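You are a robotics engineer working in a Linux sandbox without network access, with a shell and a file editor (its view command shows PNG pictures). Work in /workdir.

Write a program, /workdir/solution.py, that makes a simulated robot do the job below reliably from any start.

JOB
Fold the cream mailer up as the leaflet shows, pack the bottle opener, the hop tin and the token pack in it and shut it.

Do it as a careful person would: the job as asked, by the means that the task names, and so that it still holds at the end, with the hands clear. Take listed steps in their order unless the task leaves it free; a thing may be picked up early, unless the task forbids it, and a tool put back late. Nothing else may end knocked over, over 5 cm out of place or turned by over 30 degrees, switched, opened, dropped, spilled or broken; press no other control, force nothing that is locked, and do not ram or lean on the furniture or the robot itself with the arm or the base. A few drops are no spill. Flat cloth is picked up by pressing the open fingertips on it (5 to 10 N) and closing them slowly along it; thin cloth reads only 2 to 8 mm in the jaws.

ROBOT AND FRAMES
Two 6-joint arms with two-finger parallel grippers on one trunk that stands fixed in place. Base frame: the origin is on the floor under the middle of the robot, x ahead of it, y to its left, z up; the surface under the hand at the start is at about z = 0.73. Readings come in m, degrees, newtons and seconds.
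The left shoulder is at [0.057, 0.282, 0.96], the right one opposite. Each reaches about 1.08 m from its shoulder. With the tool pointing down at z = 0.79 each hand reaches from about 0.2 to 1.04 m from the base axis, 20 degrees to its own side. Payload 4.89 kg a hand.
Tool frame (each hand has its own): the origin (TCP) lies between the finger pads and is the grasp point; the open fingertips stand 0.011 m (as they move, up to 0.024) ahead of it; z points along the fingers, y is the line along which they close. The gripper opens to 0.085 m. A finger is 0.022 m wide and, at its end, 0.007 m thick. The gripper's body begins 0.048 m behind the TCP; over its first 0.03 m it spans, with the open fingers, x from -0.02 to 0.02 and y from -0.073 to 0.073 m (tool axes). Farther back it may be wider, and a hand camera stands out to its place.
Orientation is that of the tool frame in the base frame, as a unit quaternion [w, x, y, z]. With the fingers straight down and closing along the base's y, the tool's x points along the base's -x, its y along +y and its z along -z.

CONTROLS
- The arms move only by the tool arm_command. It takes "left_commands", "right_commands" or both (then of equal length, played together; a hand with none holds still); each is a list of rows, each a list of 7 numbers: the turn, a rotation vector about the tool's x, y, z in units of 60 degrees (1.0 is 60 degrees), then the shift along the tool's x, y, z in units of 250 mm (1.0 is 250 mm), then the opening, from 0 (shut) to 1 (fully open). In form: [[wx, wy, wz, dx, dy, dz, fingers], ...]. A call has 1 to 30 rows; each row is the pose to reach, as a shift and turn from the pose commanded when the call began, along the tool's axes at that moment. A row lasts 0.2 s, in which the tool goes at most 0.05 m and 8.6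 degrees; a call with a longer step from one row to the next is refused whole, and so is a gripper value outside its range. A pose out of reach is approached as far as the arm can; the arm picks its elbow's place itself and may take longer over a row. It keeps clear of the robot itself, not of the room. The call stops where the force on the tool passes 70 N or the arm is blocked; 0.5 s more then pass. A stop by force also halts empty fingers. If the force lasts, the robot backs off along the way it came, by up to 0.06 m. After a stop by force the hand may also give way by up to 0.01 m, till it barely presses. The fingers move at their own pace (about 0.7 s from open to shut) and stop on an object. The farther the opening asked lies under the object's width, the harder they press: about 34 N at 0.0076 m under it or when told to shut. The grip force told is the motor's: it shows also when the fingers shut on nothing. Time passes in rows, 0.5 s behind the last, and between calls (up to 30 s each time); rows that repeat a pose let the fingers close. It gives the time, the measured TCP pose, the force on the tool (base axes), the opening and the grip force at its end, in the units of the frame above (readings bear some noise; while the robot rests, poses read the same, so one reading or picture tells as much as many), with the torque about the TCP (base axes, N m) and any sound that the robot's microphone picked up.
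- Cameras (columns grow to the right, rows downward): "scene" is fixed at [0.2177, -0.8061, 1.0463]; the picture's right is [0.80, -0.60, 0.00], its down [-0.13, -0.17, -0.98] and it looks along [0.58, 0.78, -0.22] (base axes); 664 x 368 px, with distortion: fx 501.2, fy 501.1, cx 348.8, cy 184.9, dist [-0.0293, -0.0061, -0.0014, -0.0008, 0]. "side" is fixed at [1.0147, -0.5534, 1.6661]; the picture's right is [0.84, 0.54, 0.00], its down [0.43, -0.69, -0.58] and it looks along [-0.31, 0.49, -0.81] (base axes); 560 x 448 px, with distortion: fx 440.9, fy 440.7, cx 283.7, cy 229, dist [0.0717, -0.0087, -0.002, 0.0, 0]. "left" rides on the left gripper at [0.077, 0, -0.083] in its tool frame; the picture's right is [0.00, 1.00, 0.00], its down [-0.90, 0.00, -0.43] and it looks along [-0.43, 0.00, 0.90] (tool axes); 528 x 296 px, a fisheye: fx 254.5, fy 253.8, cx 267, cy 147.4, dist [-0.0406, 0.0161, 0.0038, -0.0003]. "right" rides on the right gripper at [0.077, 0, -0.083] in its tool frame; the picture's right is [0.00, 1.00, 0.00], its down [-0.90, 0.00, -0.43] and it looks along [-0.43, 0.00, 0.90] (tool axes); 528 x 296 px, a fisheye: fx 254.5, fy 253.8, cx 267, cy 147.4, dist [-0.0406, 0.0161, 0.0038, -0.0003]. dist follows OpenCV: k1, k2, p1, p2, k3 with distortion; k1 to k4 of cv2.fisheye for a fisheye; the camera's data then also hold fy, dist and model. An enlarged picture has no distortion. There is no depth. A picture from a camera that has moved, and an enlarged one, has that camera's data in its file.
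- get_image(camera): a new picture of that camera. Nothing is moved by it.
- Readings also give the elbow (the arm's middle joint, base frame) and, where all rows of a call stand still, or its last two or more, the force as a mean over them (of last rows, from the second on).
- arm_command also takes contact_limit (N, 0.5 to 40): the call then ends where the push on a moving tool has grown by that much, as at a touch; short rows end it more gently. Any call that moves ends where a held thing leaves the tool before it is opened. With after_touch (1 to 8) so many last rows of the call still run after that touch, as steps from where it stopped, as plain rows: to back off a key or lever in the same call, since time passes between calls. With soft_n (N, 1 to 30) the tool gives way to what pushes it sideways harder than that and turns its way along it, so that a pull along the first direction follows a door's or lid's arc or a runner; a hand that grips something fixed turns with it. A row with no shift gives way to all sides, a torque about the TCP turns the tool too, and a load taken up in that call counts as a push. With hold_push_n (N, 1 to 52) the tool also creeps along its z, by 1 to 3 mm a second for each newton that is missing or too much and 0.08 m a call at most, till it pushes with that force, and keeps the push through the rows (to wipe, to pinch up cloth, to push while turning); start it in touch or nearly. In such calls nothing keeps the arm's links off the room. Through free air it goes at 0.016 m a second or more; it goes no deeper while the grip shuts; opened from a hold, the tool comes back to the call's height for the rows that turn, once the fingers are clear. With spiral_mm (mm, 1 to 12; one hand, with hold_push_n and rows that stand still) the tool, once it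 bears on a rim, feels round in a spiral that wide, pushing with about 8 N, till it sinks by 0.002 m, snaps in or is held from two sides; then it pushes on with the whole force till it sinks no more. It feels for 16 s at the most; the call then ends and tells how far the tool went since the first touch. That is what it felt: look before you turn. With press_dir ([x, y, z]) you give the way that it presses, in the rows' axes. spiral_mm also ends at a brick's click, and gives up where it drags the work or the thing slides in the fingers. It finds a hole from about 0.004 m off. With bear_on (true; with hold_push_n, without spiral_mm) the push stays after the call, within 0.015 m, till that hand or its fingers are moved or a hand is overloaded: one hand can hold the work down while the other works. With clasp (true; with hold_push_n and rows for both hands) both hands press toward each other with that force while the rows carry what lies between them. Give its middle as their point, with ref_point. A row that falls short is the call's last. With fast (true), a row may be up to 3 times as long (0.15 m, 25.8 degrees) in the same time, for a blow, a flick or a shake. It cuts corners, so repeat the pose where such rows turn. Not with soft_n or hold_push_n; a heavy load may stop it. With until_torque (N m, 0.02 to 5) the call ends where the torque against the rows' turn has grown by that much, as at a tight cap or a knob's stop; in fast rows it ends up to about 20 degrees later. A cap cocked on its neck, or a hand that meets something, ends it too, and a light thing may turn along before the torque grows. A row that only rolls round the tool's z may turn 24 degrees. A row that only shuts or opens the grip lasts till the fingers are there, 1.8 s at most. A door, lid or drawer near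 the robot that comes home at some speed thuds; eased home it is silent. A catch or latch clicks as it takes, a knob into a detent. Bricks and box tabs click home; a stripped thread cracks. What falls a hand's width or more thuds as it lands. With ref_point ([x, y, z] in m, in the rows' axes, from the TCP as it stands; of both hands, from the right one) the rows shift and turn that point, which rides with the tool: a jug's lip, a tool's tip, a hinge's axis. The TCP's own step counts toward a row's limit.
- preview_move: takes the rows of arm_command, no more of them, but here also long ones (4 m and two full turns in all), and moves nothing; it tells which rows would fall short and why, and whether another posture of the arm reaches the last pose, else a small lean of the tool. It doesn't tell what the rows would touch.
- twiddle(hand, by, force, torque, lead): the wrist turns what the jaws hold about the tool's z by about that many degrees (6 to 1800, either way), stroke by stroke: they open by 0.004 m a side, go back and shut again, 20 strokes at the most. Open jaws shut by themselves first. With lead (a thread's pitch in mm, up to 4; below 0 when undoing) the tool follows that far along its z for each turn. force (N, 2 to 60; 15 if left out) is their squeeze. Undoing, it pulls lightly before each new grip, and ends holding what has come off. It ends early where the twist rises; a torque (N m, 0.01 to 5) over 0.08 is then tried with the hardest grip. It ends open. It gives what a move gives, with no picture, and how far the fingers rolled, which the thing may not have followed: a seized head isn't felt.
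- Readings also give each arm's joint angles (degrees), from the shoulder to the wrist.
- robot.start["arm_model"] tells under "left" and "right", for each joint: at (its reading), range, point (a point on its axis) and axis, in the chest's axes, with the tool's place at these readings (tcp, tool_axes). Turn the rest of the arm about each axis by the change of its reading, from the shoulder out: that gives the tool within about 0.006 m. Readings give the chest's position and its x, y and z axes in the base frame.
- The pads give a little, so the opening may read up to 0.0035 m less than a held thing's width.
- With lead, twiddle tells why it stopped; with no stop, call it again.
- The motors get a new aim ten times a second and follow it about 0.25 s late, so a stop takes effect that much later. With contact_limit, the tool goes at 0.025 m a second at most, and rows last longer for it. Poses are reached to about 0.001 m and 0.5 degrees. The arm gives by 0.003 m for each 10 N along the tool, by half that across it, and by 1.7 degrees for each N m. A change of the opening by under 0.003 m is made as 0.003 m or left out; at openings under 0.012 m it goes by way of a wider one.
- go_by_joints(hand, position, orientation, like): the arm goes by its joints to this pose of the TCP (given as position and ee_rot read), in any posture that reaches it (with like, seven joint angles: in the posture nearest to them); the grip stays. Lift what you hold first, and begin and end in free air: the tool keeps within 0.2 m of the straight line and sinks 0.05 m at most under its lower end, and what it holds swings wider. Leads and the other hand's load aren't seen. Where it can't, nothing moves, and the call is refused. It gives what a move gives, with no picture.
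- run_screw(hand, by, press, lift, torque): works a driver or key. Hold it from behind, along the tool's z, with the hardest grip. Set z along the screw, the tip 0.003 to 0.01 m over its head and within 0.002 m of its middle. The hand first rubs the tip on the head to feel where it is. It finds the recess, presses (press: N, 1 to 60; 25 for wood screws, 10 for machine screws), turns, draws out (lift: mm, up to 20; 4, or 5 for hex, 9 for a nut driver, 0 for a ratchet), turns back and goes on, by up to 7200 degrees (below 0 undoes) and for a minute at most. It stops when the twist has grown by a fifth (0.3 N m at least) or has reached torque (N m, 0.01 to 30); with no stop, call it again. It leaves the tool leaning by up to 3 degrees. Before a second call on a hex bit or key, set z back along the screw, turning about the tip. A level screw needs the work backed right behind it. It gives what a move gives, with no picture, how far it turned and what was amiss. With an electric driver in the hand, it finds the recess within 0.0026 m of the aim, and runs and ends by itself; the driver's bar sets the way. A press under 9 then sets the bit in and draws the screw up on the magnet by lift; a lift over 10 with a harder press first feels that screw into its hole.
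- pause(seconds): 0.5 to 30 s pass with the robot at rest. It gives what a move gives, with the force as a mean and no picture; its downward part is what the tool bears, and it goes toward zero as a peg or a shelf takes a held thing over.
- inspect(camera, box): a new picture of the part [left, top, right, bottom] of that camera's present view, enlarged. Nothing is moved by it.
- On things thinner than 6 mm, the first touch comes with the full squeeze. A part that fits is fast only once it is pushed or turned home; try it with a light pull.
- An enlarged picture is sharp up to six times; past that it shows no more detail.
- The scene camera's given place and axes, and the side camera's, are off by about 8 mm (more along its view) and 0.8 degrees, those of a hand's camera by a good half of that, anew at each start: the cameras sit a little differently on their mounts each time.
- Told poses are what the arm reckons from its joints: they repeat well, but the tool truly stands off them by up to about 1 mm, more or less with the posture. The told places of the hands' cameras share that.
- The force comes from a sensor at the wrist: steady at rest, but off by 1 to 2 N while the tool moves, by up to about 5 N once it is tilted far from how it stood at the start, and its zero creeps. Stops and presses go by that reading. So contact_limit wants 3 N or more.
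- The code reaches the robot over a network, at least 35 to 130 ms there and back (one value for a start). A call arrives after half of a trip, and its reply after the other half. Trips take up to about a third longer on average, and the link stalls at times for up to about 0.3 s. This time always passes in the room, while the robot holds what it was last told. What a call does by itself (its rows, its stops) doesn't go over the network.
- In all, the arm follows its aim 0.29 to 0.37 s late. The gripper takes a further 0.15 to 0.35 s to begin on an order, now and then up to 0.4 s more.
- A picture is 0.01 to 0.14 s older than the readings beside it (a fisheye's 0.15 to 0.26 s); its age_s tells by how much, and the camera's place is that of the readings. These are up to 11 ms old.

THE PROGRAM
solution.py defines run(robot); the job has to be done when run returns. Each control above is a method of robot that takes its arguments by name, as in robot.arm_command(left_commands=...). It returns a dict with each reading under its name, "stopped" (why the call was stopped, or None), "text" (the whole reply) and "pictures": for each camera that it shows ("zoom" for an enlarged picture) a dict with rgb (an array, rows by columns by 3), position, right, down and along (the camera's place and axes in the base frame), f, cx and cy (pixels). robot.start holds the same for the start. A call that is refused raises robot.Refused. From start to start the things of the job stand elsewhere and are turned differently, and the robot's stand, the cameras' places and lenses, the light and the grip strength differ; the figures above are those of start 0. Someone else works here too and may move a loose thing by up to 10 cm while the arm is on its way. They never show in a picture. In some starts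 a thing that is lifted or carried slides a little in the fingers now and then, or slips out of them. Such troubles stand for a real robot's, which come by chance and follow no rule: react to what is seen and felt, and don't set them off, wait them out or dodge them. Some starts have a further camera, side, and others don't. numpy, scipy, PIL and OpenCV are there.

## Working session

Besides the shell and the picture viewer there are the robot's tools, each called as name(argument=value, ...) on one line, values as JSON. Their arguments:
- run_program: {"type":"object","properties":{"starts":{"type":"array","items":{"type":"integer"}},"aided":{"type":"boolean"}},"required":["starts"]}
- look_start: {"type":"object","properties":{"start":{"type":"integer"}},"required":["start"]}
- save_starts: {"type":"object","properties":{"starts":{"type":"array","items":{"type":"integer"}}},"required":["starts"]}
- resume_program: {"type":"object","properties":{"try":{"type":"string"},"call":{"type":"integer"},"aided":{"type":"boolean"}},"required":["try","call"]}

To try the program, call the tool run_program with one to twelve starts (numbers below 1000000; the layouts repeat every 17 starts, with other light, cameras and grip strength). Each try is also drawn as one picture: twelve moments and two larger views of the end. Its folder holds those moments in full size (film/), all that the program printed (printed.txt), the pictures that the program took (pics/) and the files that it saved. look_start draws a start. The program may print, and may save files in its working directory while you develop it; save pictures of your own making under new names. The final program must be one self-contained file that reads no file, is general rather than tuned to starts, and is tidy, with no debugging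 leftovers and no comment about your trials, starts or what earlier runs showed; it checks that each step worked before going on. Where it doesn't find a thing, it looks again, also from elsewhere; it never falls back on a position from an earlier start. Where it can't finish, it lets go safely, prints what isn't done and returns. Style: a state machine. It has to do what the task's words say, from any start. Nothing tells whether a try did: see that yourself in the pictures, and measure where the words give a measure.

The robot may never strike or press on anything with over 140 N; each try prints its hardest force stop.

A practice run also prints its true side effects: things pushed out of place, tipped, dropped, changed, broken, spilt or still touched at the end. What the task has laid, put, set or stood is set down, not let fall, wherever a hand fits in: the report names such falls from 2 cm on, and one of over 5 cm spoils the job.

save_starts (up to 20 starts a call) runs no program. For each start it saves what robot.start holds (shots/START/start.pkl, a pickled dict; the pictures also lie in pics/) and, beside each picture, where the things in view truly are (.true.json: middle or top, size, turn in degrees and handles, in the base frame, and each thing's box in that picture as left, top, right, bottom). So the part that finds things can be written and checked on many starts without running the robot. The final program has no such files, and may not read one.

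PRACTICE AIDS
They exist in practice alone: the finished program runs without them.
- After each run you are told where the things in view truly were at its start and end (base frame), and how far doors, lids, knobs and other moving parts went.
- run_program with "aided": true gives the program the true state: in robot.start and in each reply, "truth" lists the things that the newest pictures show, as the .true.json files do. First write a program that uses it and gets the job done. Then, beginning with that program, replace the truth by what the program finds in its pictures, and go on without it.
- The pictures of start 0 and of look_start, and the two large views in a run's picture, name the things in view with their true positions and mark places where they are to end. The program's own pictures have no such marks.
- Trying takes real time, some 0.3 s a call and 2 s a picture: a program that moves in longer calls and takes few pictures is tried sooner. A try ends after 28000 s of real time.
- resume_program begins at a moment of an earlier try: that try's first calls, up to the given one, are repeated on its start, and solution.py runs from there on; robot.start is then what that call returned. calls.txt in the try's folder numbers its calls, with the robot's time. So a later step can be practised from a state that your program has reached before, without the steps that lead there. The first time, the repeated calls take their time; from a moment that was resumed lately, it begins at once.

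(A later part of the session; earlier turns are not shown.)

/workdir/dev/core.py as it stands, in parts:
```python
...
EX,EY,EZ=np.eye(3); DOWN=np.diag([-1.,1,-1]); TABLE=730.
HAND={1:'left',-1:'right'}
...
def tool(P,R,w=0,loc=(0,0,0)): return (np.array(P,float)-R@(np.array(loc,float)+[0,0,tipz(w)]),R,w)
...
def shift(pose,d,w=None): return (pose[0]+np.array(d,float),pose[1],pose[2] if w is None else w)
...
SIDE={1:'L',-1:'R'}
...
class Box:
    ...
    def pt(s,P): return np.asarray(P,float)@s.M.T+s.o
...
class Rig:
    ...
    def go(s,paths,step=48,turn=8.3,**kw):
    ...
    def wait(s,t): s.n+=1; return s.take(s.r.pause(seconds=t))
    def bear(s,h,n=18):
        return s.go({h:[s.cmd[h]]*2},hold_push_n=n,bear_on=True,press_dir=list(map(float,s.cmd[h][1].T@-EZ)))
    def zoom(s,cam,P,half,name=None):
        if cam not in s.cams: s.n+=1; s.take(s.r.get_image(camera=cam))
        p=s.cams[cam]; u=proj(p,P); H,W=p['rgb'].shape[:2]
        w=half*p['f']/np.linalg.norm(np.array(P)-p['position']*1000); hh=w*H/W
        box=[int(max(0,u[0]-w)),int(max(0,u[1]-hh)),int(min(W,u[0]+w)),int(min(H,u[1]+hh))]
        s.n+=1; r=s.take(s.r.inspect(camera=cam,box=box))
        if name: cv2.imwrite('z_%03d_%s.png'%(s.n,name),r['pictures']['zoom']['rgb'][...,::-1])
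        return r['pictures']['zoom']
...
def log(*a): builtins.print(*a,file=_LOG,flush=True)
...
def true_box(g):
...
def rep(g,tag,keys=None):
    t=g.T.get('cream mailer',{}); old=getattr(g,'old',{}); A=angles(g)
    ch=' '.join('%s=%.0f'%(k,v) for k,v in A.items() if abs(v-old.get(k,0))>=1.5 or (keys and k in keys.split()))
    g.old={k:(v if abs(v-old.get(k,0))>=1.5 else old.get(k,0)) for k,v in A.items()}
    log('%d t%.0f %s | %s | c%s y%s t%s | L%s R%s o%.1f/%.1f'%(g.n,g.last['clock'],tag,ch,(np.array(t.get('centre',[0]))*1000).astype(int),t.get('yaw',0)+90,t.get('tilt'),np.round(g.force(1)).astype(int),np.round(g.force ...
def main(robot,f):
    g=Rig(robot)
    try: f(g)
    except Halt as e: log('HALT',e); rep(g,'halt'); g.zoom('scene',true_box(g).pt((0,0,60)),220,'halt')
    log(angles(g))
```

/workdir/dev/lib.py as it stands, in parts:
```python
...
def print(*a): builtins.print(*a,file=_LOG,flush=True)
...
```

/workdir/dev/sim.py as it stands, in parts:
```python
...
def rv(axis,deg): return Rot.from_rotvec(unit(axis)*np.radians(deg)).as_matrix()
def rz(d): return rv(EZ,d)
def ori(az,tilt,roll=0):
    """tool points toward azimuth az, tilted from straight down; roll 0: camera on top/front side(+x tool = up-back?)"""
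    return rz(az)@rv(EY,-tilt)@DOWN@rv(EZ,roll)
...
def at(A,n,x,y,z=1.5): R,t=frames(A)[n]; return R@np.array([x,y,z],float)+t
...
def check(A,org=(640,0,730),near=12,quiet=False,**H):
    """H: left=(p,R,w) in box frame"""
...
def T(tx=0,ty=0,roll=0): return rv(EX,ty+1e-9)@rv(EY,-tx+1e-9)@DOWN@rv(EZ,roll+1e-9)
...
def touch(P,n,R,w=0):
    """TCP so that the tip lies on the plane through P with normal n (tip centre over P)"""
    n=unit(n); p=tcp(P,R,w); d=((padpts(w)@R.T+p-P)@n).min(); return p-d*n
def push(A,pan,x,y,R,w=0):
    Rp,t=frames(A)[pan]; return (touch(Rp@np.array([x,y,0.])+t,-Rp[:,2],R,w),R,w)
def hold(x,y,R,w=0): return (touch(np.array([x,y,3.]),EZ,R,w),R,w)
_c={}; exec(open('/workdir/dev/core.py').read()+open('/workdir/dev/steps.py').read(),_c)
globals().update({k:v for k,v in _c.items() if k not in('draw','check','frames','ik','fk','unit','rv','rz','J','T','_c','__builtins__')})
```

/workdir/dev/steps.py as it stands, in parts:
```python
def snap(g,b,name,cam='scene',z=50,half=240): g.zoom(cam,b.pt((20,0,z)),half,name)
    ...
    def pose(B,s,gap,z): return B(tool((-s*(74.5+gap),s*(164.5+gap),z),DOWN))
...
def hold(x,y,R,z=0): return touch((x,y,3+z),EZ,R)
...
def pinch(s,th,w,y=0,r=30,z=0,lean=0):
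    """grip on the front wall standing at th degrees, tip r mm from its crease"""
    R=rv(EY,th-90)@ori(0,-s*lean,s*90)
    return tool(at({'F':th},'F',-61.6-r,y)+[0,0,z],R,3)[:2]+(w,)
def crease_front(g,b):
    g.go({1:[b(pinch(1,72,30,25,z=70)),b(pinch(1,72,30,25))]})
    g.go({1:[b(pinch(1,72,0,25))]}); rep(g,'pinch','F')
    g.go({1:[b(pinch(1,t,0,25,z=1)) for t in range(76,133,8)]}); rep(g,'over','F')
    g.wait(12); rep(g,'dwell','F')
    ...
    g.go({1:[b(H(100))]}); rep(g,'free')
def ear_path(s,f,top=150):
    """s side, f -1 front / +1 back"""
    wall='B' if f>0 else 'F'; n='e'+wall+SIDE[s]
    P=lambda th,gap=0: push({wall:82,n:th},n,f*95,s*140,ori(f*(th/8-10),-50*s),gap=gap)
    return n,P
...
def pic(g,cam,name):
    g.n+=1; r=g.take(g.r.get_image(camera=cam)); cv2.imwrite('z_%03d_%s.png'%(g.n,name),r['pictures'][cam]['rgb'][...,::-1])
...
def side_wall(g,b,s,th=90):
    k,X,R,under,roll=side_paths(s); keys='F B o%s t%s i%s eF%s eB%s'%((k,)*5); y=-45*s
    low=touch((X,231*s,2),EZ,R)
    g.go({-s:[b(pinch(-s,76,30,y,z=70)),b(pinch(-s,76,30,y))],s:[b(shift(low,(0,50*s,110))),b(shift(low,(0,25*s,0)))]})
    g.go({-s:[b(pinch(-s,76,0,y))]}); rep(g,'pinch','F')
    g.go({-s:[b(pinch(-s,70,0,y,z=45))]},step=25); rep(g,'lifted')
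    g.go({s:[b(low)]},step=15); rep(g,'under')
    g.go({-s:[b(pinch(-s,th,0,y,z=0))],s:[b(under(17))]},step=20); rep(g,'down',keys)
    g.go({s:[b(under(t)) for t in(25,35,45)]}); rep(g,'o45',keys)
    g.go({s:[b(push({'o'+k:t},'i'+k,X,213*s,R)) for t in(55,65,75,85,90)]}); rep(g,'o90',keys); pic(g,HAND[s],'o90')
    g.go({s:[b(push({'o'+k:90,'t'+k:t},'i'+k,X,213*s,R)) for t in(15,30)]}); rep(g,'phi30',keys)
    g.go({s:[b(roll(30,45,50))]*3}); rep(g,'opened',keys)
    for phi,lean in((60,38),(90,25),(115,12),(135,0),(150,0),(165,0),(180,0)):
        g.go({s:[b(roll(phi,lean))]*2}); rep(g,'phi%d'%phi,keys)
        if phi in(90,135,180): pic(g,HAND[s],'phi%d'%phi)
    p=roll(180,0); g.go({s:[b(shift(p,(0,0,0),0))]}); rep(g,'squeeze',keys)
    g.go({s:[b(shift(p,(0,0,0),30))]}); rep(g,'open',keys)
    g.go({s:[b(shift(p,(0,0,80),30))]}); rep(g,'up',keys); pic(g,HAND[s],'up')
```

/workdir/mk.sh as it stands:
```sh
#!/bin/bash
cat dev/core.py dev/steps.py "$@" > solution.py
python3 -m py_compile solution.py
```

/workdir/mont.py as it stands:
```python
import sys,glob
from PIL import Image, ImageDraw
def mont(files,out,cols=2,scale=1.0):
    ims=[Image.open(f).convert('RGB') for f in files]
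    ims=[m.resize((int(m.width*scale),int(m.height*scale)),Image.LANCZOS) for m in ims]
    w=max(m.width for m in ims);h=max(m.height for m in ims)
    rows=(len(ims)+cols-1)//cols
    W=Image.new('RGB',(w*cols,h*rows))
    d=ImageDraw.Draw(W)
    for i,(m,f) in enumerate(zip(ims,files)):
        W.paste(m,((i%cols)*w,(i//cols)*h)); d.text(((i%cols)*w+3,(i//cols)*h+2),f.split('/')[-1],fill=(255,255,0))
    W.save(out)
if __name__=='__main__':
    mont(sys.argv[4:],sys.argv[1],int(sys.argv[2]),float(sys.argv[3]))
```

View /workdir/m.png

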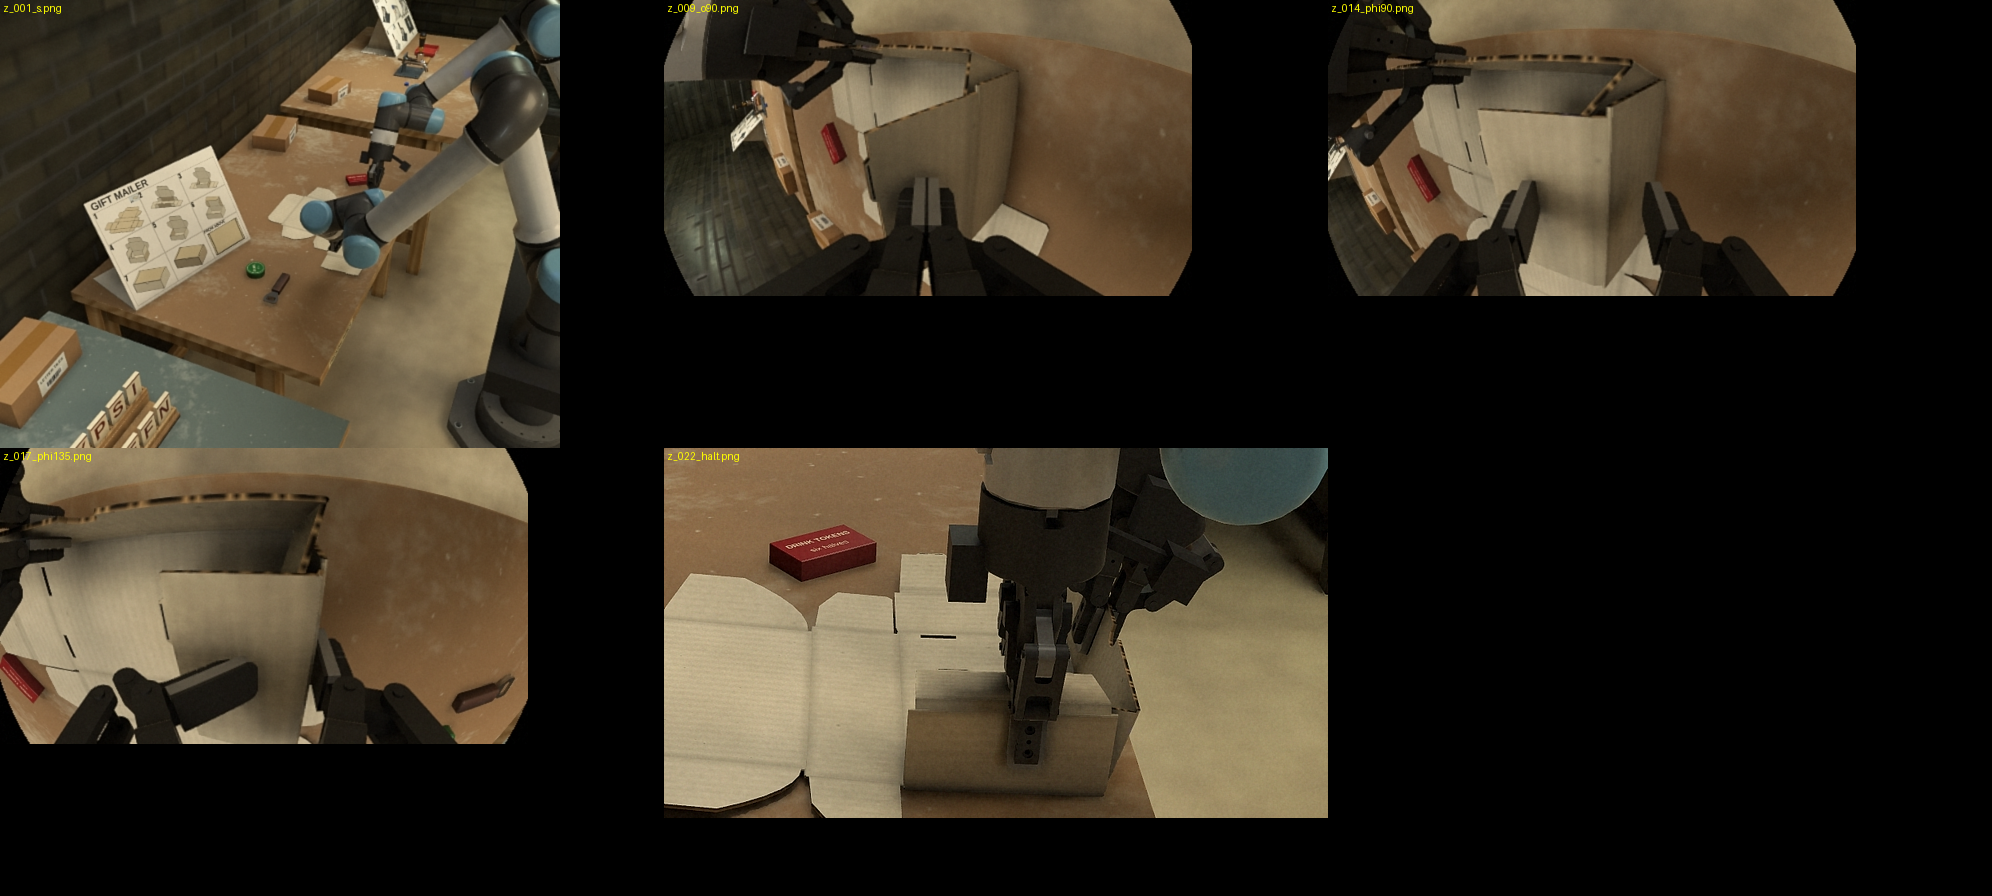

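```bash
cd /workdir
python3 - <<'EOF'
s=open('/workdir/dev/steps.py').read()
i=s.index('def crease_front'); j=s.index('def ear_path')
s=s[:i]+'''def turned(pose,R,c,d=0): return (R@(pose[0]-c)+c+d,R@pose[1],pose[2])
def back_wall(g,b):
    RP=ori(0,58,90); X=258; c=np.array([-61.6,25,1.5])
    onto=lambda P,s=16: tool(P,RP,0,(11,-7.5,-s))
    under=lambda th: onto(at({'B':th-5,'lid':7},'flap',X-7.5,-88,0))
    Rr=rv(EX,-8); up=np.array([0,0,90.]); E=Rr@rv(EY,13)@(np.array([X,-88,0])-c)+c+up
    low=touch((E[0],E[1]+6,2),EZ,RP); P=lambda th,w=0: pinch(1,th,w,25)
    g.go({1:[b(shift(P(72,30),(-20,0,70))),b(P(72,30))],-1:[b(shift(low,(0,-70,120))),b(shift(low,(0,-70,5)))]})
    g.go({1:[b(P(72))]}); rep(g,'pinch','F')
    g.go({1:[b(turned(P(64),Rr,c,up))]},step=30); rep(g,'lifted flap%s exp%s'%(g.T['tuck flap']['centre'],b.pt(E)))
    g.go({-1:[b(low)]},step=20); rep(g,'under')
    g.go({1:[b(shift(P(72),(0,0,1)))],-1:[b(under(9))]},step=25); rep(g,'down','F B')
    RH=ori(5,-28)
    g.go({1:[b(P(72,30))]})
    g.go({1:[b(shift(P(72,30),(-20,0,60))),b(hold(5,0,RH,75)),b(hold(5,0,RH,6))]}); rep(g,'open','F B')
    g.bear(1,20); rep(g,'hold','B')
    g.go({-1:[b(under(t)) for t in range(15,91,5)]}); rep(g,'B90','B lid flap')
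    g.go({-1:[b(under(t)) for t in range(80,39,-10)]}); rep(g,'rel','B lid')
    H=lambda z: hold(-15,170,ori(0,-30),z)
    g.go({1:[b(hold(5,0,RH,20)),b(H(20)),b(H(3))]}); g.bear(1,22); rep(g,'hold2')
    RV=ori(-10,15,90); RM=rz(25)@ori(0,45,90)
    g.go({-1:[b(under(t)) for t in range(50,101,10)]+[b(push({'B':t},'flap',X,-70,rz(15)@RP)) for t in(112,120,126)]}); rep(g,'B126','B lid')
    g.go({-1:[b(push({'B':126},'lid',190,-40,RM)),b(push({'B':126},'B',110,-10,RV))]},step=30); rep(g,'slid','B lid')
    crease(g,b,'B',RV)
    g.go({-1:[b(push({'B':t},'B',110,-10,R)) for t,R in((135,RV),(115,ori(-25,25,90)),(95,ori(-40,35,90)),(80,ori(-50,35,90)))]}); rep(g,'rel','B lid eBL eBR')
    g.go({-1:[b(shift(push({'B':80},'B',110,-10,ori(-50,35,90)),d)) for d in((30,0,10),(30,-200,30))]+[b(tool((0,-260,120),ori(10,25))),b(tool((-95,-30,120),ori(20,20)))]}); rep(g,'round','B lid')
    RF=ori(15,20)
    g.go({-1:[b(push({'F':t},'F',-110,-25,ori(25,20))) for t in(60,80,100,115)]+[b(push({'F':126},'F',-110,-25,RF))]}); rep(g,'F126','F')
    crease(g,b,'F',RF)
    g.go({-1:[b(push({'F':t},'F',-110,-25,ori(20,20))) for t in(135,115,95,80)]+[b(tool((-95,-60,120),ori(20,20)))]}); rep(g,'rel','F eFL eFR')
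    g.go({1:[b(H(100))]}); rep(g,'free')
def crease(g,b,n,R):
    x,y=(110,-10) if n=='B' else (-110,-25); keys='%s e%sL e%sR'%(n,n,n)
    for t in(140,150,158):
        g.go({-1:[b(push({n:t},n,x,y,R))]*2},step=6); rep(g,n+str(t),keys)
    g.wait(14); rep(g,'dwell',keys); snap(g,b,'crease'+n)
'''+s[j:]
open('/workdir/dev/steps.py','w').write(s)
EOF
cat > t.py <<'EOF'
exec(open('dev/sim.py').read())
org=(600,0,730); X=258;RP=ori(0,58,90)
onto=lambda P,s=16: tool(P,RP,0,(11,-7.5,-s))
under=lambda th: onto(at({'B':th-5,'lid':7},'flap',X-7.5,-88,0))
for th in(9,45,90): print(th); check(dict(F=72,B=th-5,lid=7),org,near=8,left=hold(5,0,ori(5,-28)),right=under(th))
H=hold(-15,170,ori(0,-30)); RV=ori(-10,15,90); RM=rz(25)@ori(0,45,90)
for A,p in((dict(B=107,lid=7),push({'B':112},'flap',X,-70,rz(15)@RP)),(dict(B=126),push({'B':126},'lid',190,-40,RM)),(dict(B=126),push({'B':126},'B',110,-10,RV)),(dict(B=156),push({'B':156},'B',110,-10,RV)),
   *[(dict(B=t),push({'B':t},'B',110,-10,R)) for t,R in((115,ori(-25,25,90)),(95,ori(-40,35,90)),(80,ori(-50,35,90)))],(dict(B=92,F=156),push({'F':156},'F',-110,-25,ori(15,20))),(dict(B=92,F=62),push({'F':60},'F',-110,-25,ori(25,20)))):
    print(A); check({'F':72,**A},org,near=8,left=H,right=p)
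EOF
python3 t.py | grep -v HH.[0-9][0-9][0-9]
```

```text
9
  l q[ 17  41 107 162  65  21] low pad 3 arm 147 | pad/base 0.0, fol/base 5.5
  r q[ -1  66  63 127  32  87] low pad 1 arm 79 | pad/lid 6.4, pad/flap 0.5, fol/lid 0.1, fol/flap 1.0, cpl/wR 1.5
45
  l q[ 17  41 107 162  65  21] low pad 3 arm 147 | pad/base 0.0, fol/base 5.5
  r q[ -1  51  77 125  32  87] low pad 106 arm 175 | pad/lid 4.4, pad/flap 0.5, fol/lid -1.1, fol/flap 0.2, fol/wR 3.3
90
  l q[ 17  41 107 162  65  21] low pad 3 arm 147 | pad/base 0.0, fol/base 5.5
  r q[ -2  32 102 131  32  87] low pad 163 arm 175 | pad/lid -0.9, pad/flap -0.2, pad/wR -0.8, fol/lid -0.3, fol/flap -0.3, fol/wR 0.2
{'B': 107, 'lid': 7}
  l q[ -2  34 118 151  60  -2] low pad 3 arm 144 | pad/oL 5.2, pad/tL 1.7, pad/iL -0.0, fol/iL 5.0
  r q[  0  27 101 105  35  63] low pad 178 arm 175 | pad/lid 6.7, pad/flap -1.0, fol/flap -1.3
{'B': 126}
  l q[ -2  34 118 151  60  -2] low pad 3 arm 144 | pad/oL 5.2, pad/tL 1.7, pad/iL -0.0, fol/iL 5.0
  r q[  7  34  96 113  48  65] low pad 103 arm 175 | pad/lid 0.0, fol/lid 2.2
{'B': 126}
  l q[ -2  34 118 151  60  -2] low pad 3 arm 144 | pad/oL 5.2, pad/tL 1.7, pad/iL -0.0, fol/iL 5.0
  r q[ 18  43  84 122  73 106] low pad 41 arm 175 | pad/B 0.0, pad/lid 7.3, fol/B 2.8, fol/lid 3.0
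{'B': 156}
  l q[ -2  34 118 151  60  -2] low pad 3 arm 144 | pad/oL 5.2, pad/tL 1.7, pad/iL -0.0, fol/iL 5.0
  r q[ 18  42  88 126  73 106] low pad 23 arm 175 | pad/B 0.0, pad/lid 7.7, fol/B 7.2, fol/lid 7.6
{'B': 115}
  l q[ -2  34 118 151  60  -2] low pad 3 arm 144 | pad/oL 5.2, pad/tL 1.7, pad/iL -0.0, fol/iL 5.0
  r q[ 14  50  71 100  62  93] low pad 41 arm 175 | pad/B 0.0, pad/lid 6.2, fol/B 3.3, fol/lid 4.4
{'B': 95}
  l q[ -2  34 118 151  60  -2] low pad 3 arm 144 | pad/oL 5.2, pad/tL 1.7, pad/iL -0.0, fol/iL 5.0
  r q[11 63 49 71 56 75] low pad 40 arm 139 | pad/B 0.0, pad/lid 3.6, fol/B 2.4, fol/lid 3.0
{'B': 80}
  l q[ -2  34 118 151  60  -2] low pad 3 arm 144 | pad/oL 5.2, pad/tL 1.7, pad/iL -0.0, fol/iL 5.0
  r q[12 79 18 45 59 70] low pad 37 arm 116 | pad/B 0.0, pad/lid 3.3, fol/B 2.7, fol/lid 2.1
{'B': 92, 'F': 156}
  l q[ -2  34 118 151  60  -2] low pad 3 arm 144 | pad/oL 5.2, pad/tL 1.7, pad/iL -0.0, fol/eFL 6.2, fol/iL 5.0
  r q[ 20  36 116 173  77  25] low pad 21 arm 172 | pad/F 0.0, fol/F 7.0
{'B': 92, 'F': 62}
  l q[ -2  34 118 151  60  -2] low pad 3 arm 144 | pad/oL 5.2, pad/tL 1.7, pad/iL -0.0, fol/iL 5.0
  r q[ 26  33 129 194  85  32] low pad 30 arm 157 | pad/F 1.4, fol/F 2.4
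```

```bash
cd /workdir && python3 - <<'EOF'
s=open('/workdir/dev/steps.py').read()
s=s.replace("RP=ori(0,58,90); X=258;","RP=ori(0,58,90); X=268;").replace("'flap',X-7.5,-88,0))","'flap',X-4,-88,0))")
i=s.index("    g.go({-1:[b(push({'B':t},'B',110,-10,R)) for t,R"); j=s.index("    g.go({1:[b(H(100))]}); rep(g,'free')\ndef crease")
s=s[:i]+'''    g.go({-1:[b(push({'B':t},'B',110,-10,RV)) for t in(135,115)]+[b(tool((150,-10,60),RV))]},step=30); rep(g,'rel','B lid eBL eBR')
    RF=ori(15,20,90); RS=ori(25,20,90)
    g.go({-1:[b(tool((150,-215,90),RV)),b(tool((-60,-215,90),RS)),b(tool((-115,-25,90),RS))]}); rep(g,'round','B lid')
    g.go({-1:[b(push({'F':t},'F',-110,-25,RS)) for t in(55,80,100,115)]+[b(push({'F':126},'F',-110,-25,RF))]}); rep(g,'F126','F')
    crease(g,b,'F',RF)
    g.go({-1:[b(push({'F':t},'F',-110,-25,RS)) for t in(135,115,95,75)]+[b(tool((-105,-60,120),RS))]}); rep(g,'rel','F eFL eFR')
'''+s[j:]
open('/workdir/dev/steps.py','w').write(s)
EOF
cat > dev/e16.py <<'EOF'
def job(g):
    b=true_box(g); log(b)
    back_wall(g,b); pic(g,'scene','end'); log(true_box(g))
def run(robot): main(robot,job)
EOF
./mk.sh dev/e16.py
```

```text
(no output)
```

resume_program(try="016_start1", call=13, aided=true)

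```text
start 1: the program ran to its end; ended at 108 s after 31 calls; force stops 0; side effects: none; picture: runs/019_start1/film.png
truly, at the start (base frame, m): cream mailer middle [0.666, 0.11, 0.731], turned -88.0 degrees; bottle opener middle [0.716, 0.437, 0.739], turned 91.0 degrees; cream mailer inside top [0.67, 0.11, 0.733], turned -88.0 degrees; hop tin middle [0.805, 0.394, 0.739], turned -58.0 degrees; token pack middle [0.705, -0.196, 0.739], turned -145.0 degrees; cream mailer left inner wall middle [0.66, 0.314, 0.731], turned to 0.0 degrees (shut 90.0, open 0.0); cream mailer left wall top middle [0.661, 0.279, 0.731], turned to 0.0 degrees (shut 90.0, open 0.0); cream mailer right front ear middle [0.578, -0.02, 0.731], turned to -0.0 degrees (shut 90.0, open 0.0); cream mailer left outer wall middle [0.662, 0.245, 0.731], turned to 0.0 degrees (shut 90.0, open 0.0); cream mailer right wall top middle [0.671, -0.06, 0.731], turned to 0.0 degrees (shut 90.0, open 0.0); cream mailer left front ear middle [0.57, 0.234, 0.731], turned to -0.0 degrees (shut 90.0, open 0.0); cream mailer right inner wall middle [0.672, -0.095, 0.731], turned to 0.0 degrees (shut 90.0, open 0.0); cream mailer left back ear middle [0.754, 0.24, 0.731], turned to 0.0 degrees (shut 90.0, open 0.0); cream mailer right outer wall middle [0.67, -0.025, 0.731], turned to 0.0 degrees (shut 90.0, open 0.0); cream mailer front wall middle [0.573, 0.107, 0.731], turned to 0.0 degrees (shut 90.0, open 0.0); cream mailer left lid wing middle [0.848, 0.23, 0.731], turned to 0.0 degrees (shut 90.0, open 0.0)
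truly, at the end (base frame, m): cream mailer middle [0.599, 0.065, 0.731], turned -87.0 degrees; bottle opener middle [0.716, 0.437, 0.739], turned 91.0 degrees; cream mailer inside top [0.603, 0.065, 0.733], turned -87.0 degrees; hop tin middle [0.805, 0.394, 0.739], turned -58.0 degrees; token pack middle [0.705, -0.196, 0.739], turned -145.0 degrees; cream mailer left lid wing middle [0.652, 0.184, 0.855], turned to 0.1 degrees (shut 90.0, open 0.0); cream mailer left front ear middle [0.524, 0.188, 0.761], turned to -9.2 degrees (shut 90.0, open 0.0); cream mailer left wall top middle [0.589, 0.235, 0.731], turned to -0.0 degrees (shut 90.0, open 0.0); cream mailer left inner wall middle [0.588, 0.269, 0.732], turned to 0.6 degrees (shut 90.0, open 0.0); cream mailer left outer wall middle [0.591, 0.2, 0.732], turned to 0.0 degrees (shut 90.0, open 0.0); cream mailer left back ear middle [0.664, 0.194, 0.762], turned to -22.3 degrees (shut 90.0, open 0.0); cream mailer right front ear middle [0.538, -0.065, 0.761], turned to -9.2 degrees (shut 90.0, open 0.0); cream mailer front wall middle [0.535, 0.062, 0.763], turned to 87.0 degrees (shut 90.0, open 0.0); cream mailer lid middle [0.659, 0.068, 0.854], turned to 1.0 degrees (shut 90.0, open 0.0); cream mailer right lid wing middle [0.665, -0.047, 0.855], turned to -0.0 degrees (shut 90.0, open 0.0); cream mailer right outer wall middle [0.606, -0.07, 0.732], turned to 0.1 degrees (shut 90.0, open 0.0)
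truly, parts that move: cream mailer left inner wall turns from 90 (shut) to 0 (open) degrees: 0 at the start, 0 to 0.6 on the way, 0.6 at the end; cream mailer left wall top turns from 90 (shut) to 0 (open) degrees: 0 at the start, -0.2 to 3.3 on the way, -0 at the end; cream mailer right front ear turns from 90 (shut) to 0 (open) degrees: -0 at the start, -22.2 to 0.1 on the way, -9.2 at the end; cream mailer left outer wall turns from 90 (shut) to 0 (open) degrees: 0 at the start, -0.1 to 1.4 on the way, 0 at the end; cream mailer right wall top turns from 90 (shut) to 0 (open) degrees: 0 at the start, 0 to 0 on the way, 0 at the end; cream mailer left front ear turns from 90 (shut) to 0 (open) degrees: -0 at the start, -22.2 to 0.2 on the way, -9.2 at the end; cream mailer right inner wall turns from 90 (shut) to 0 (open) degrees: 0 at the start, 0 to 0 on the way, 0 at the end; cream mailer left back ear turns from 90 (shut) to 0 (open) degrees: 0 at the start, -46.1 to 0.3 on the way, -22.3 at the end
```

```bash
cd /workdir; cut -c1-250 runs/019*/log.txt; python3 mont.py m.png 2 1 runs/019*/z_*.png
```

```text
Box(588.7,60.1,-0.3)
2 t36 pinch | F=72 | c[590  60 732] y0.0 t0 | L[-1 -1  1] R[-1  0  1] o2.7/0.0
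3 t37 lifted flap[0.852, 0.048, 0.748] exp[847.4 -38.7 762.4] | F=50 | c[588  59 811] y0.0 t16 | L[-1 -1  0] R[-1 -1  1] o2.7/0.0
4 t38 under |  | c[587  61 810] y0.0 t16 | L[-4  1  0] R[ 1 -3  1] o3.2/0.0
5 t40 down | F=74 B=2 lid=2 | c[590  61 736] y0.0 t3 | L[-1  0  0] R[-1 -1  0] o3.2/0.0
7 t45 open | F=72 B=2 | c[589  62 734] y0.0 t3 | L[-2  0  1] R[-1 -1  1] o0.0/0.0
8 t46 hold | B=5 lid=4 | c[590  62 731] y0.0 t0 | L[1 0 6] R[-1 -1  0] o0.0/0.0
9 t50 B90 | B=85 lid=10 flap=0 | c[590  62 731] y0.0 t0 | L[-2  0 19] R[ 0 -2  0] o0.0/0.0
10 t52 rel | B=38 lid=1 | c[590  62 731] y0.0 t0 | L[-2  0 19] R[-1 -1  1] o0.0/0.0
12 t55 hold2 |  | c[589  64 732] y0.0 t0 | L[-7 -1 20] R[-1 -1  1] o0.0/0.0
13 t57 B126 | B=38 lid=7 tL=3 | c[589  64 745] y0.0 t5 | L[-5 -2 21] R[ 0 -2  1] o0.0/0.0
14 t60 slid | B=124 lid=1 tL=0 | c[589  64 732] y0.0 t0 | L[-5 -3 23] R[2 0 2] o0.0/0.0
15 t61 B140 | B=136 eBL=-2 eBR=-2 | c[589  64 732] y0.0 t0 | L[-5 -1 23] R[4 0 4] o0.0/0.0
16 t62 B150 | B=141 eBL=-7 eBR=-7 | c[587  63 731] y0.0 t0 | L[-5 -1 23] R[ 7  1 11] o0.0/0.0
17 t64 B158 | B=145 eBL=-16 eBR=-16 | c[587  63 731] y0.0 t0 | L[-5 -1 23] R[10  2 17] o0.0/0.0
18 t78 dwell | B=152 eBL=-46 eBR=-46 | c[587  63 731] y0.0 t0 | L[-5 -1 23] R[4 0 9] o0.0/0.0
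21 t80 rel | B=91 lid=1 eBL=-22 eBR=-22 | c[587  63 732] y0.0 t0 | L[-5 -1 23] R[-1  0  0] o0.0/0.0
22 t84 round | B=91 lid=1 | c[587  63 732] y0.0 t0 | L[-5  1 21] R[ 0 -2  1] o0.0/0.0
23 t86 F126 | F=114 | c[596  65 732] y2.0 t0 | L[-3  1 22] R[-3 -1  0] o0.0/0.0
24 t88 F140 | F=130 eFL=0 eFR=0 | c[597  65 732] y2.0 t0 | L[-3  1 22] R[-3  0  2] o0.0/0.0
25 t89 F150 | F=138 eFL=-3 eFR=-3 | c[597  65 731] y2.0 t0 | L[-2  1 22] R[-4  0  8] o0.0/0.0
26 t90 F158 | F=142 eFL=-10 eFR=-10 | c[599  65 731] y3.0 t0 | L[-1  0 21] R[-7  1 16] o0.0/0.0
27 t105 dwell | F=146 eFL=-22 eFR=-22 | c[599  65 731] y3.0 t0 | L[-2  0 21] R[-2  2 11] o0.0/0.0
29 t107 rel | F=87 eFL=-9 eFR=-9 | c[599  65 732] y3.0 t0 | L[-1  1 20] R[ 0  0 -1] o0.0/0.0
30 t108 free |  | c[599  65 731] y3.0 t0 | L[-1  0  0] R[ 0 -1  1] o0.0/0.0
Box(598.6,65.0,3.1)
{'F': 87.0, 'B': 90.3, 'lid': 1.0, 'flap': 0.3, 'eFL': -9.2, 'eBL': -22.3, 'oL': 0.0, 'tL': -0.0, 'iL': 0.6, 'wL': 0.1, 'eFR': -9.2, 'eBR': -22.3, 'oR': 0.1, 'tR': 0.0, 'iR': 0.0, 'wR': -0.0}
```

```bash
cd /workdir && python3 - <<'EOF'
s=open('/workdir/dev/steps.py').read()
i=s.index('def ear_path'); j=s.index('def pic')
s=s[:i]+'''def ear_path(s,f):
    """s side, f -1 front / +1 back"""
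    wall='B' if f>0 else 'F'; n='e'+wall+SIDE[s]
    P=lambda th,gap=0: push({wall:89,n:th},n,f*97,s*140,ori(f*(th/6-18),-50*s),gap=gap)
    return n,P
def ears(g,b,s):
    RH=ori(0,28*s); H=lambda z: hold(0,-10*s,RH,z)
    n,P=ear_path(s,-1)
    g.go({-s:[b(H(100)),b(H(3))],s:[b(shift(P(-35,6),(0,50*s,70))),b(P(-35,6))]}); g.bear(-s,16); rep(g,'hold')
    for f in(-1,1):
        n,P=ear_path(s,f)
        if f>0: g.go({s:[b(shift(P(-35,6),(0,45*s,0))),b(P(-35,6))]})
        g.go({s:[b(P(t)) for t in(-20,0,20,40,60,80,100,120,135,150,150)]}); rep(g,n+' 150',n+' F B')
        g.wait(3); rep(g,'dwell',n)
        g.go({s:[b(P(t)) for t in(130,110,90,70)]+[b(shift(P(70),(0,75*s,0)))]}); rep(g,'rel',n+' F B')
    g.go({-s:[b(H(100))],s:[b(shift(P(70),(-30,85*s,70)))]})
'''+s[j:]
s=s.replace("pinch(-s,76,","pinch(-s,88,").replace("pinch(-s,70,0,y,z=45)","pinch(-s,75,0,y,z=45)")
open('/workdir/dev/steps.py','w').write(s)
EOF
cat > t.py <<'EOF'
exec(open('dev/sim.py').read())
org=(600,60,730)
for s in(1,-1):
 for f in(-1,1):
  n,P=ear_path(s,f)
  for th in(-35,0,80,150):
    print(n,th); check({'F':89,'B':89,'eF'+SIDE[s]:80,n:th},org,near=8,**{HAND[-s]:hold(0,-10*s,ori(0,28*s)),HAND[s]:P(th)})
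EOF
python3 t.py | grep -v -E "HH.[0-9][0-9]|pad/base 0.0, fol/base 5.4$"
cat > dev/e17.py <<'EOF'
def job(g):
    b=true_box(g); log(b)
    g.go({1:[b(tool((0,60,130),ori(0,-28)))],-1:[b(tool((-90,-150,130),ori(10,45)))]})
    g.zoom('scene',b.pt((0,0,60)),250)
    ears(g,b,-1); snap(g,b,'earsR'); b=true_box(g); log(b)
    ears(g,b,1); snap(g,b,'earsL'); b=true_box(g); log(b)
    side_wall(g,b,1)
def run(robot): main(robot,job)
EOF
./mk.sh dev/e17.py; tail -2 runs/019_start1/calls.txt
```

```text
eFL -35
  r q[ 21  44  99 154  64  23] low pad 3 arm 147 | pad/base 0.0, fol/base 5.4, cam/lid 6.7, cam/wR 7.5
  l q[-15  42 148 210  39   6] low pad 28 arm 109 | pad/eFL -1.3, fol/eFL -1.2
eFL 0
  r q[ 21  44  99 154  64  23] low pad 3 arm 147 | pad/base 0.0, fol/base 5.4, cam/lid 6.7, cam/wR 7.5
  l q[-16  36 142 186  38  -4] low pad 29 arm 122 | pad/eFL 0.0, fol/eFL 4.0
eFL 80
  r q[ 21  44  99 154  64  23] low pad 3 arm 147 | pad/base 0.0, fol/base 5.4, cam/lid 6.7, cam/wR 7.5
  l q[-11  34 125 154  40 -11] low pad 31 arm 129 | pad/eFL 0.0, fol/eFL 3.7
eFL 150
  r q[ 21  44  99 154  64  23] low pad 3 arm 147 | pad/base 0.0, fol/base 5.4, cam/lid 6.7, cam/wR 7.5
  l q[ -5  35 116 135  42 -16] low pad 31 arm 128 | pad/eFL 0.0, fol/eFL 4.4
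eBL -35
  r q[ 21  44  99 154  64  23] low pad 3 arm 147 | pad/base 0.0, fol/base 5.4, cam/lid 6.7, cam/wR 7.5
  l q[ -7  53  73  87  49 -33] low pad 28 arm 117 | pad/eBL -1.3, fol/eBL -1.2
eBL 0
  r q[ 21  44  99 154  64  23] low pad 3 arm 147 | pad/base 0.0, fol/base 5.4, cam/lid 6.7, cam/wR 7.5
  l q[ -9  47  85  98  48 -31] low pad 29 arm 122 | pad/eBL 0.0, fol/eBL 4.0
eBL 80
  r q[ 21  44  99 154  64  23] low pad 3 arm 147 | pad/base 0.0, fol/base 5.4, cam/lid 6.7, cam/wR 7.5
  l q[ -9  38 109 130  42 -19] low pad 31 arm 129 | pad/eBL 0.0, fol/eBL 3.7
eBL 150
  r q[ 21  44  99 154  64  23] low pad 3 arm 147 | pad/base 0.0, fol/base 5.4, cam/lid 6.7, cam/wR 7.5
  l q[ -5  40 117 161  40   1] low pad 31 arm 128 | pad/eBL 0.0, fol/eBL 4.4, cam/wL 2.5
eFR -35
  l q[  9  38 110 153  62  11] low pad 3 arm 147 | pad/base 0.0, fol/base 5.4, cam/lid 6.7, cam/wL 7.5
  r q[  6  47 138 224  49  32] low pad 28 arm 73 | pad/eFR -1.3, fol/eFR -1.2
eFR 0
  l q[  9  38 110 153  62  11] low pad 3 arm 147 | pad/base 0.0, fol/base 5.4, cam/lid 6.7, cam/wL 7.5
  r q[  2  43 135 207  44  23] low pad 29 arm 98 | pad/eFR 0.0, fol/eFR 4.0
eFR 80
  l q[  9  38 110 153  62  11] low pad 3 arm 147 | pad/base 0.0, fol/base 5.4, cam/lid 6.7, cam/wL 7.5
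  r q[  3  40 120 171  41  11] low pad 31 arm 129 | pad/eFR 0.0, fol/eFR 3.7
eFR 150
  l q[  9  38 110 153  62  11] low pad 3 arm 147 | pad/base 0.0, fol/base 5.4, cam/lid 6.7, cam/wL 7.5
  r q[  8  40 111 149  40   3] low pad 31 arm 128 | pad/eFR 0.0, fol/eFR 4.4
eBR -35
  l q[  9  38 110 153  62  11] low pad 3 arm 147 | pad/base 0.0, fol/base 5.4, cam/lid 6.7, cam/wL 7.5
  r q[  3  55  71  93  44 -22] low pad 28 arm 117 | pad/eBR -1.3, fol/eBR -1.2
eBR 0
  l q[  9  38 110 153  62  11] low pad 3 arm 147 | pad/base 0.0, fol/base 5.4, cam/lid 6.7, cam/wL 7.5
  r q[  1  49  84 107  43 -19] low pad 29 arm 122 | pad/eBR 0.0, fol/eBR 4.0
eBR 80
  l q[  9  38 110 153  62  11] low pad 3 arm 147 | pad/base 0.0, fol/base 5.4, cam/lid 6.7, cam/wL 7.5
  r q[  3  42 106 144  40  -1] low pad 31 arm 129 | pad/eBR 0.0, fol/eBR 3.7
eBR 150
  l q[  9  38 110 153  62  11] low pad 3 arm 147 | pad/base 0.0, fol/base 5.4, cam/lid 6.7, cam/wL 7.5
  r q[  8  45 110 174  42  19] low pad 31 arm 125 | pad/eBR 0.0, fol/eBR 4.4, cam/wR 2.5
43 108.3 s arm_command
44 108.4 s get_image
```

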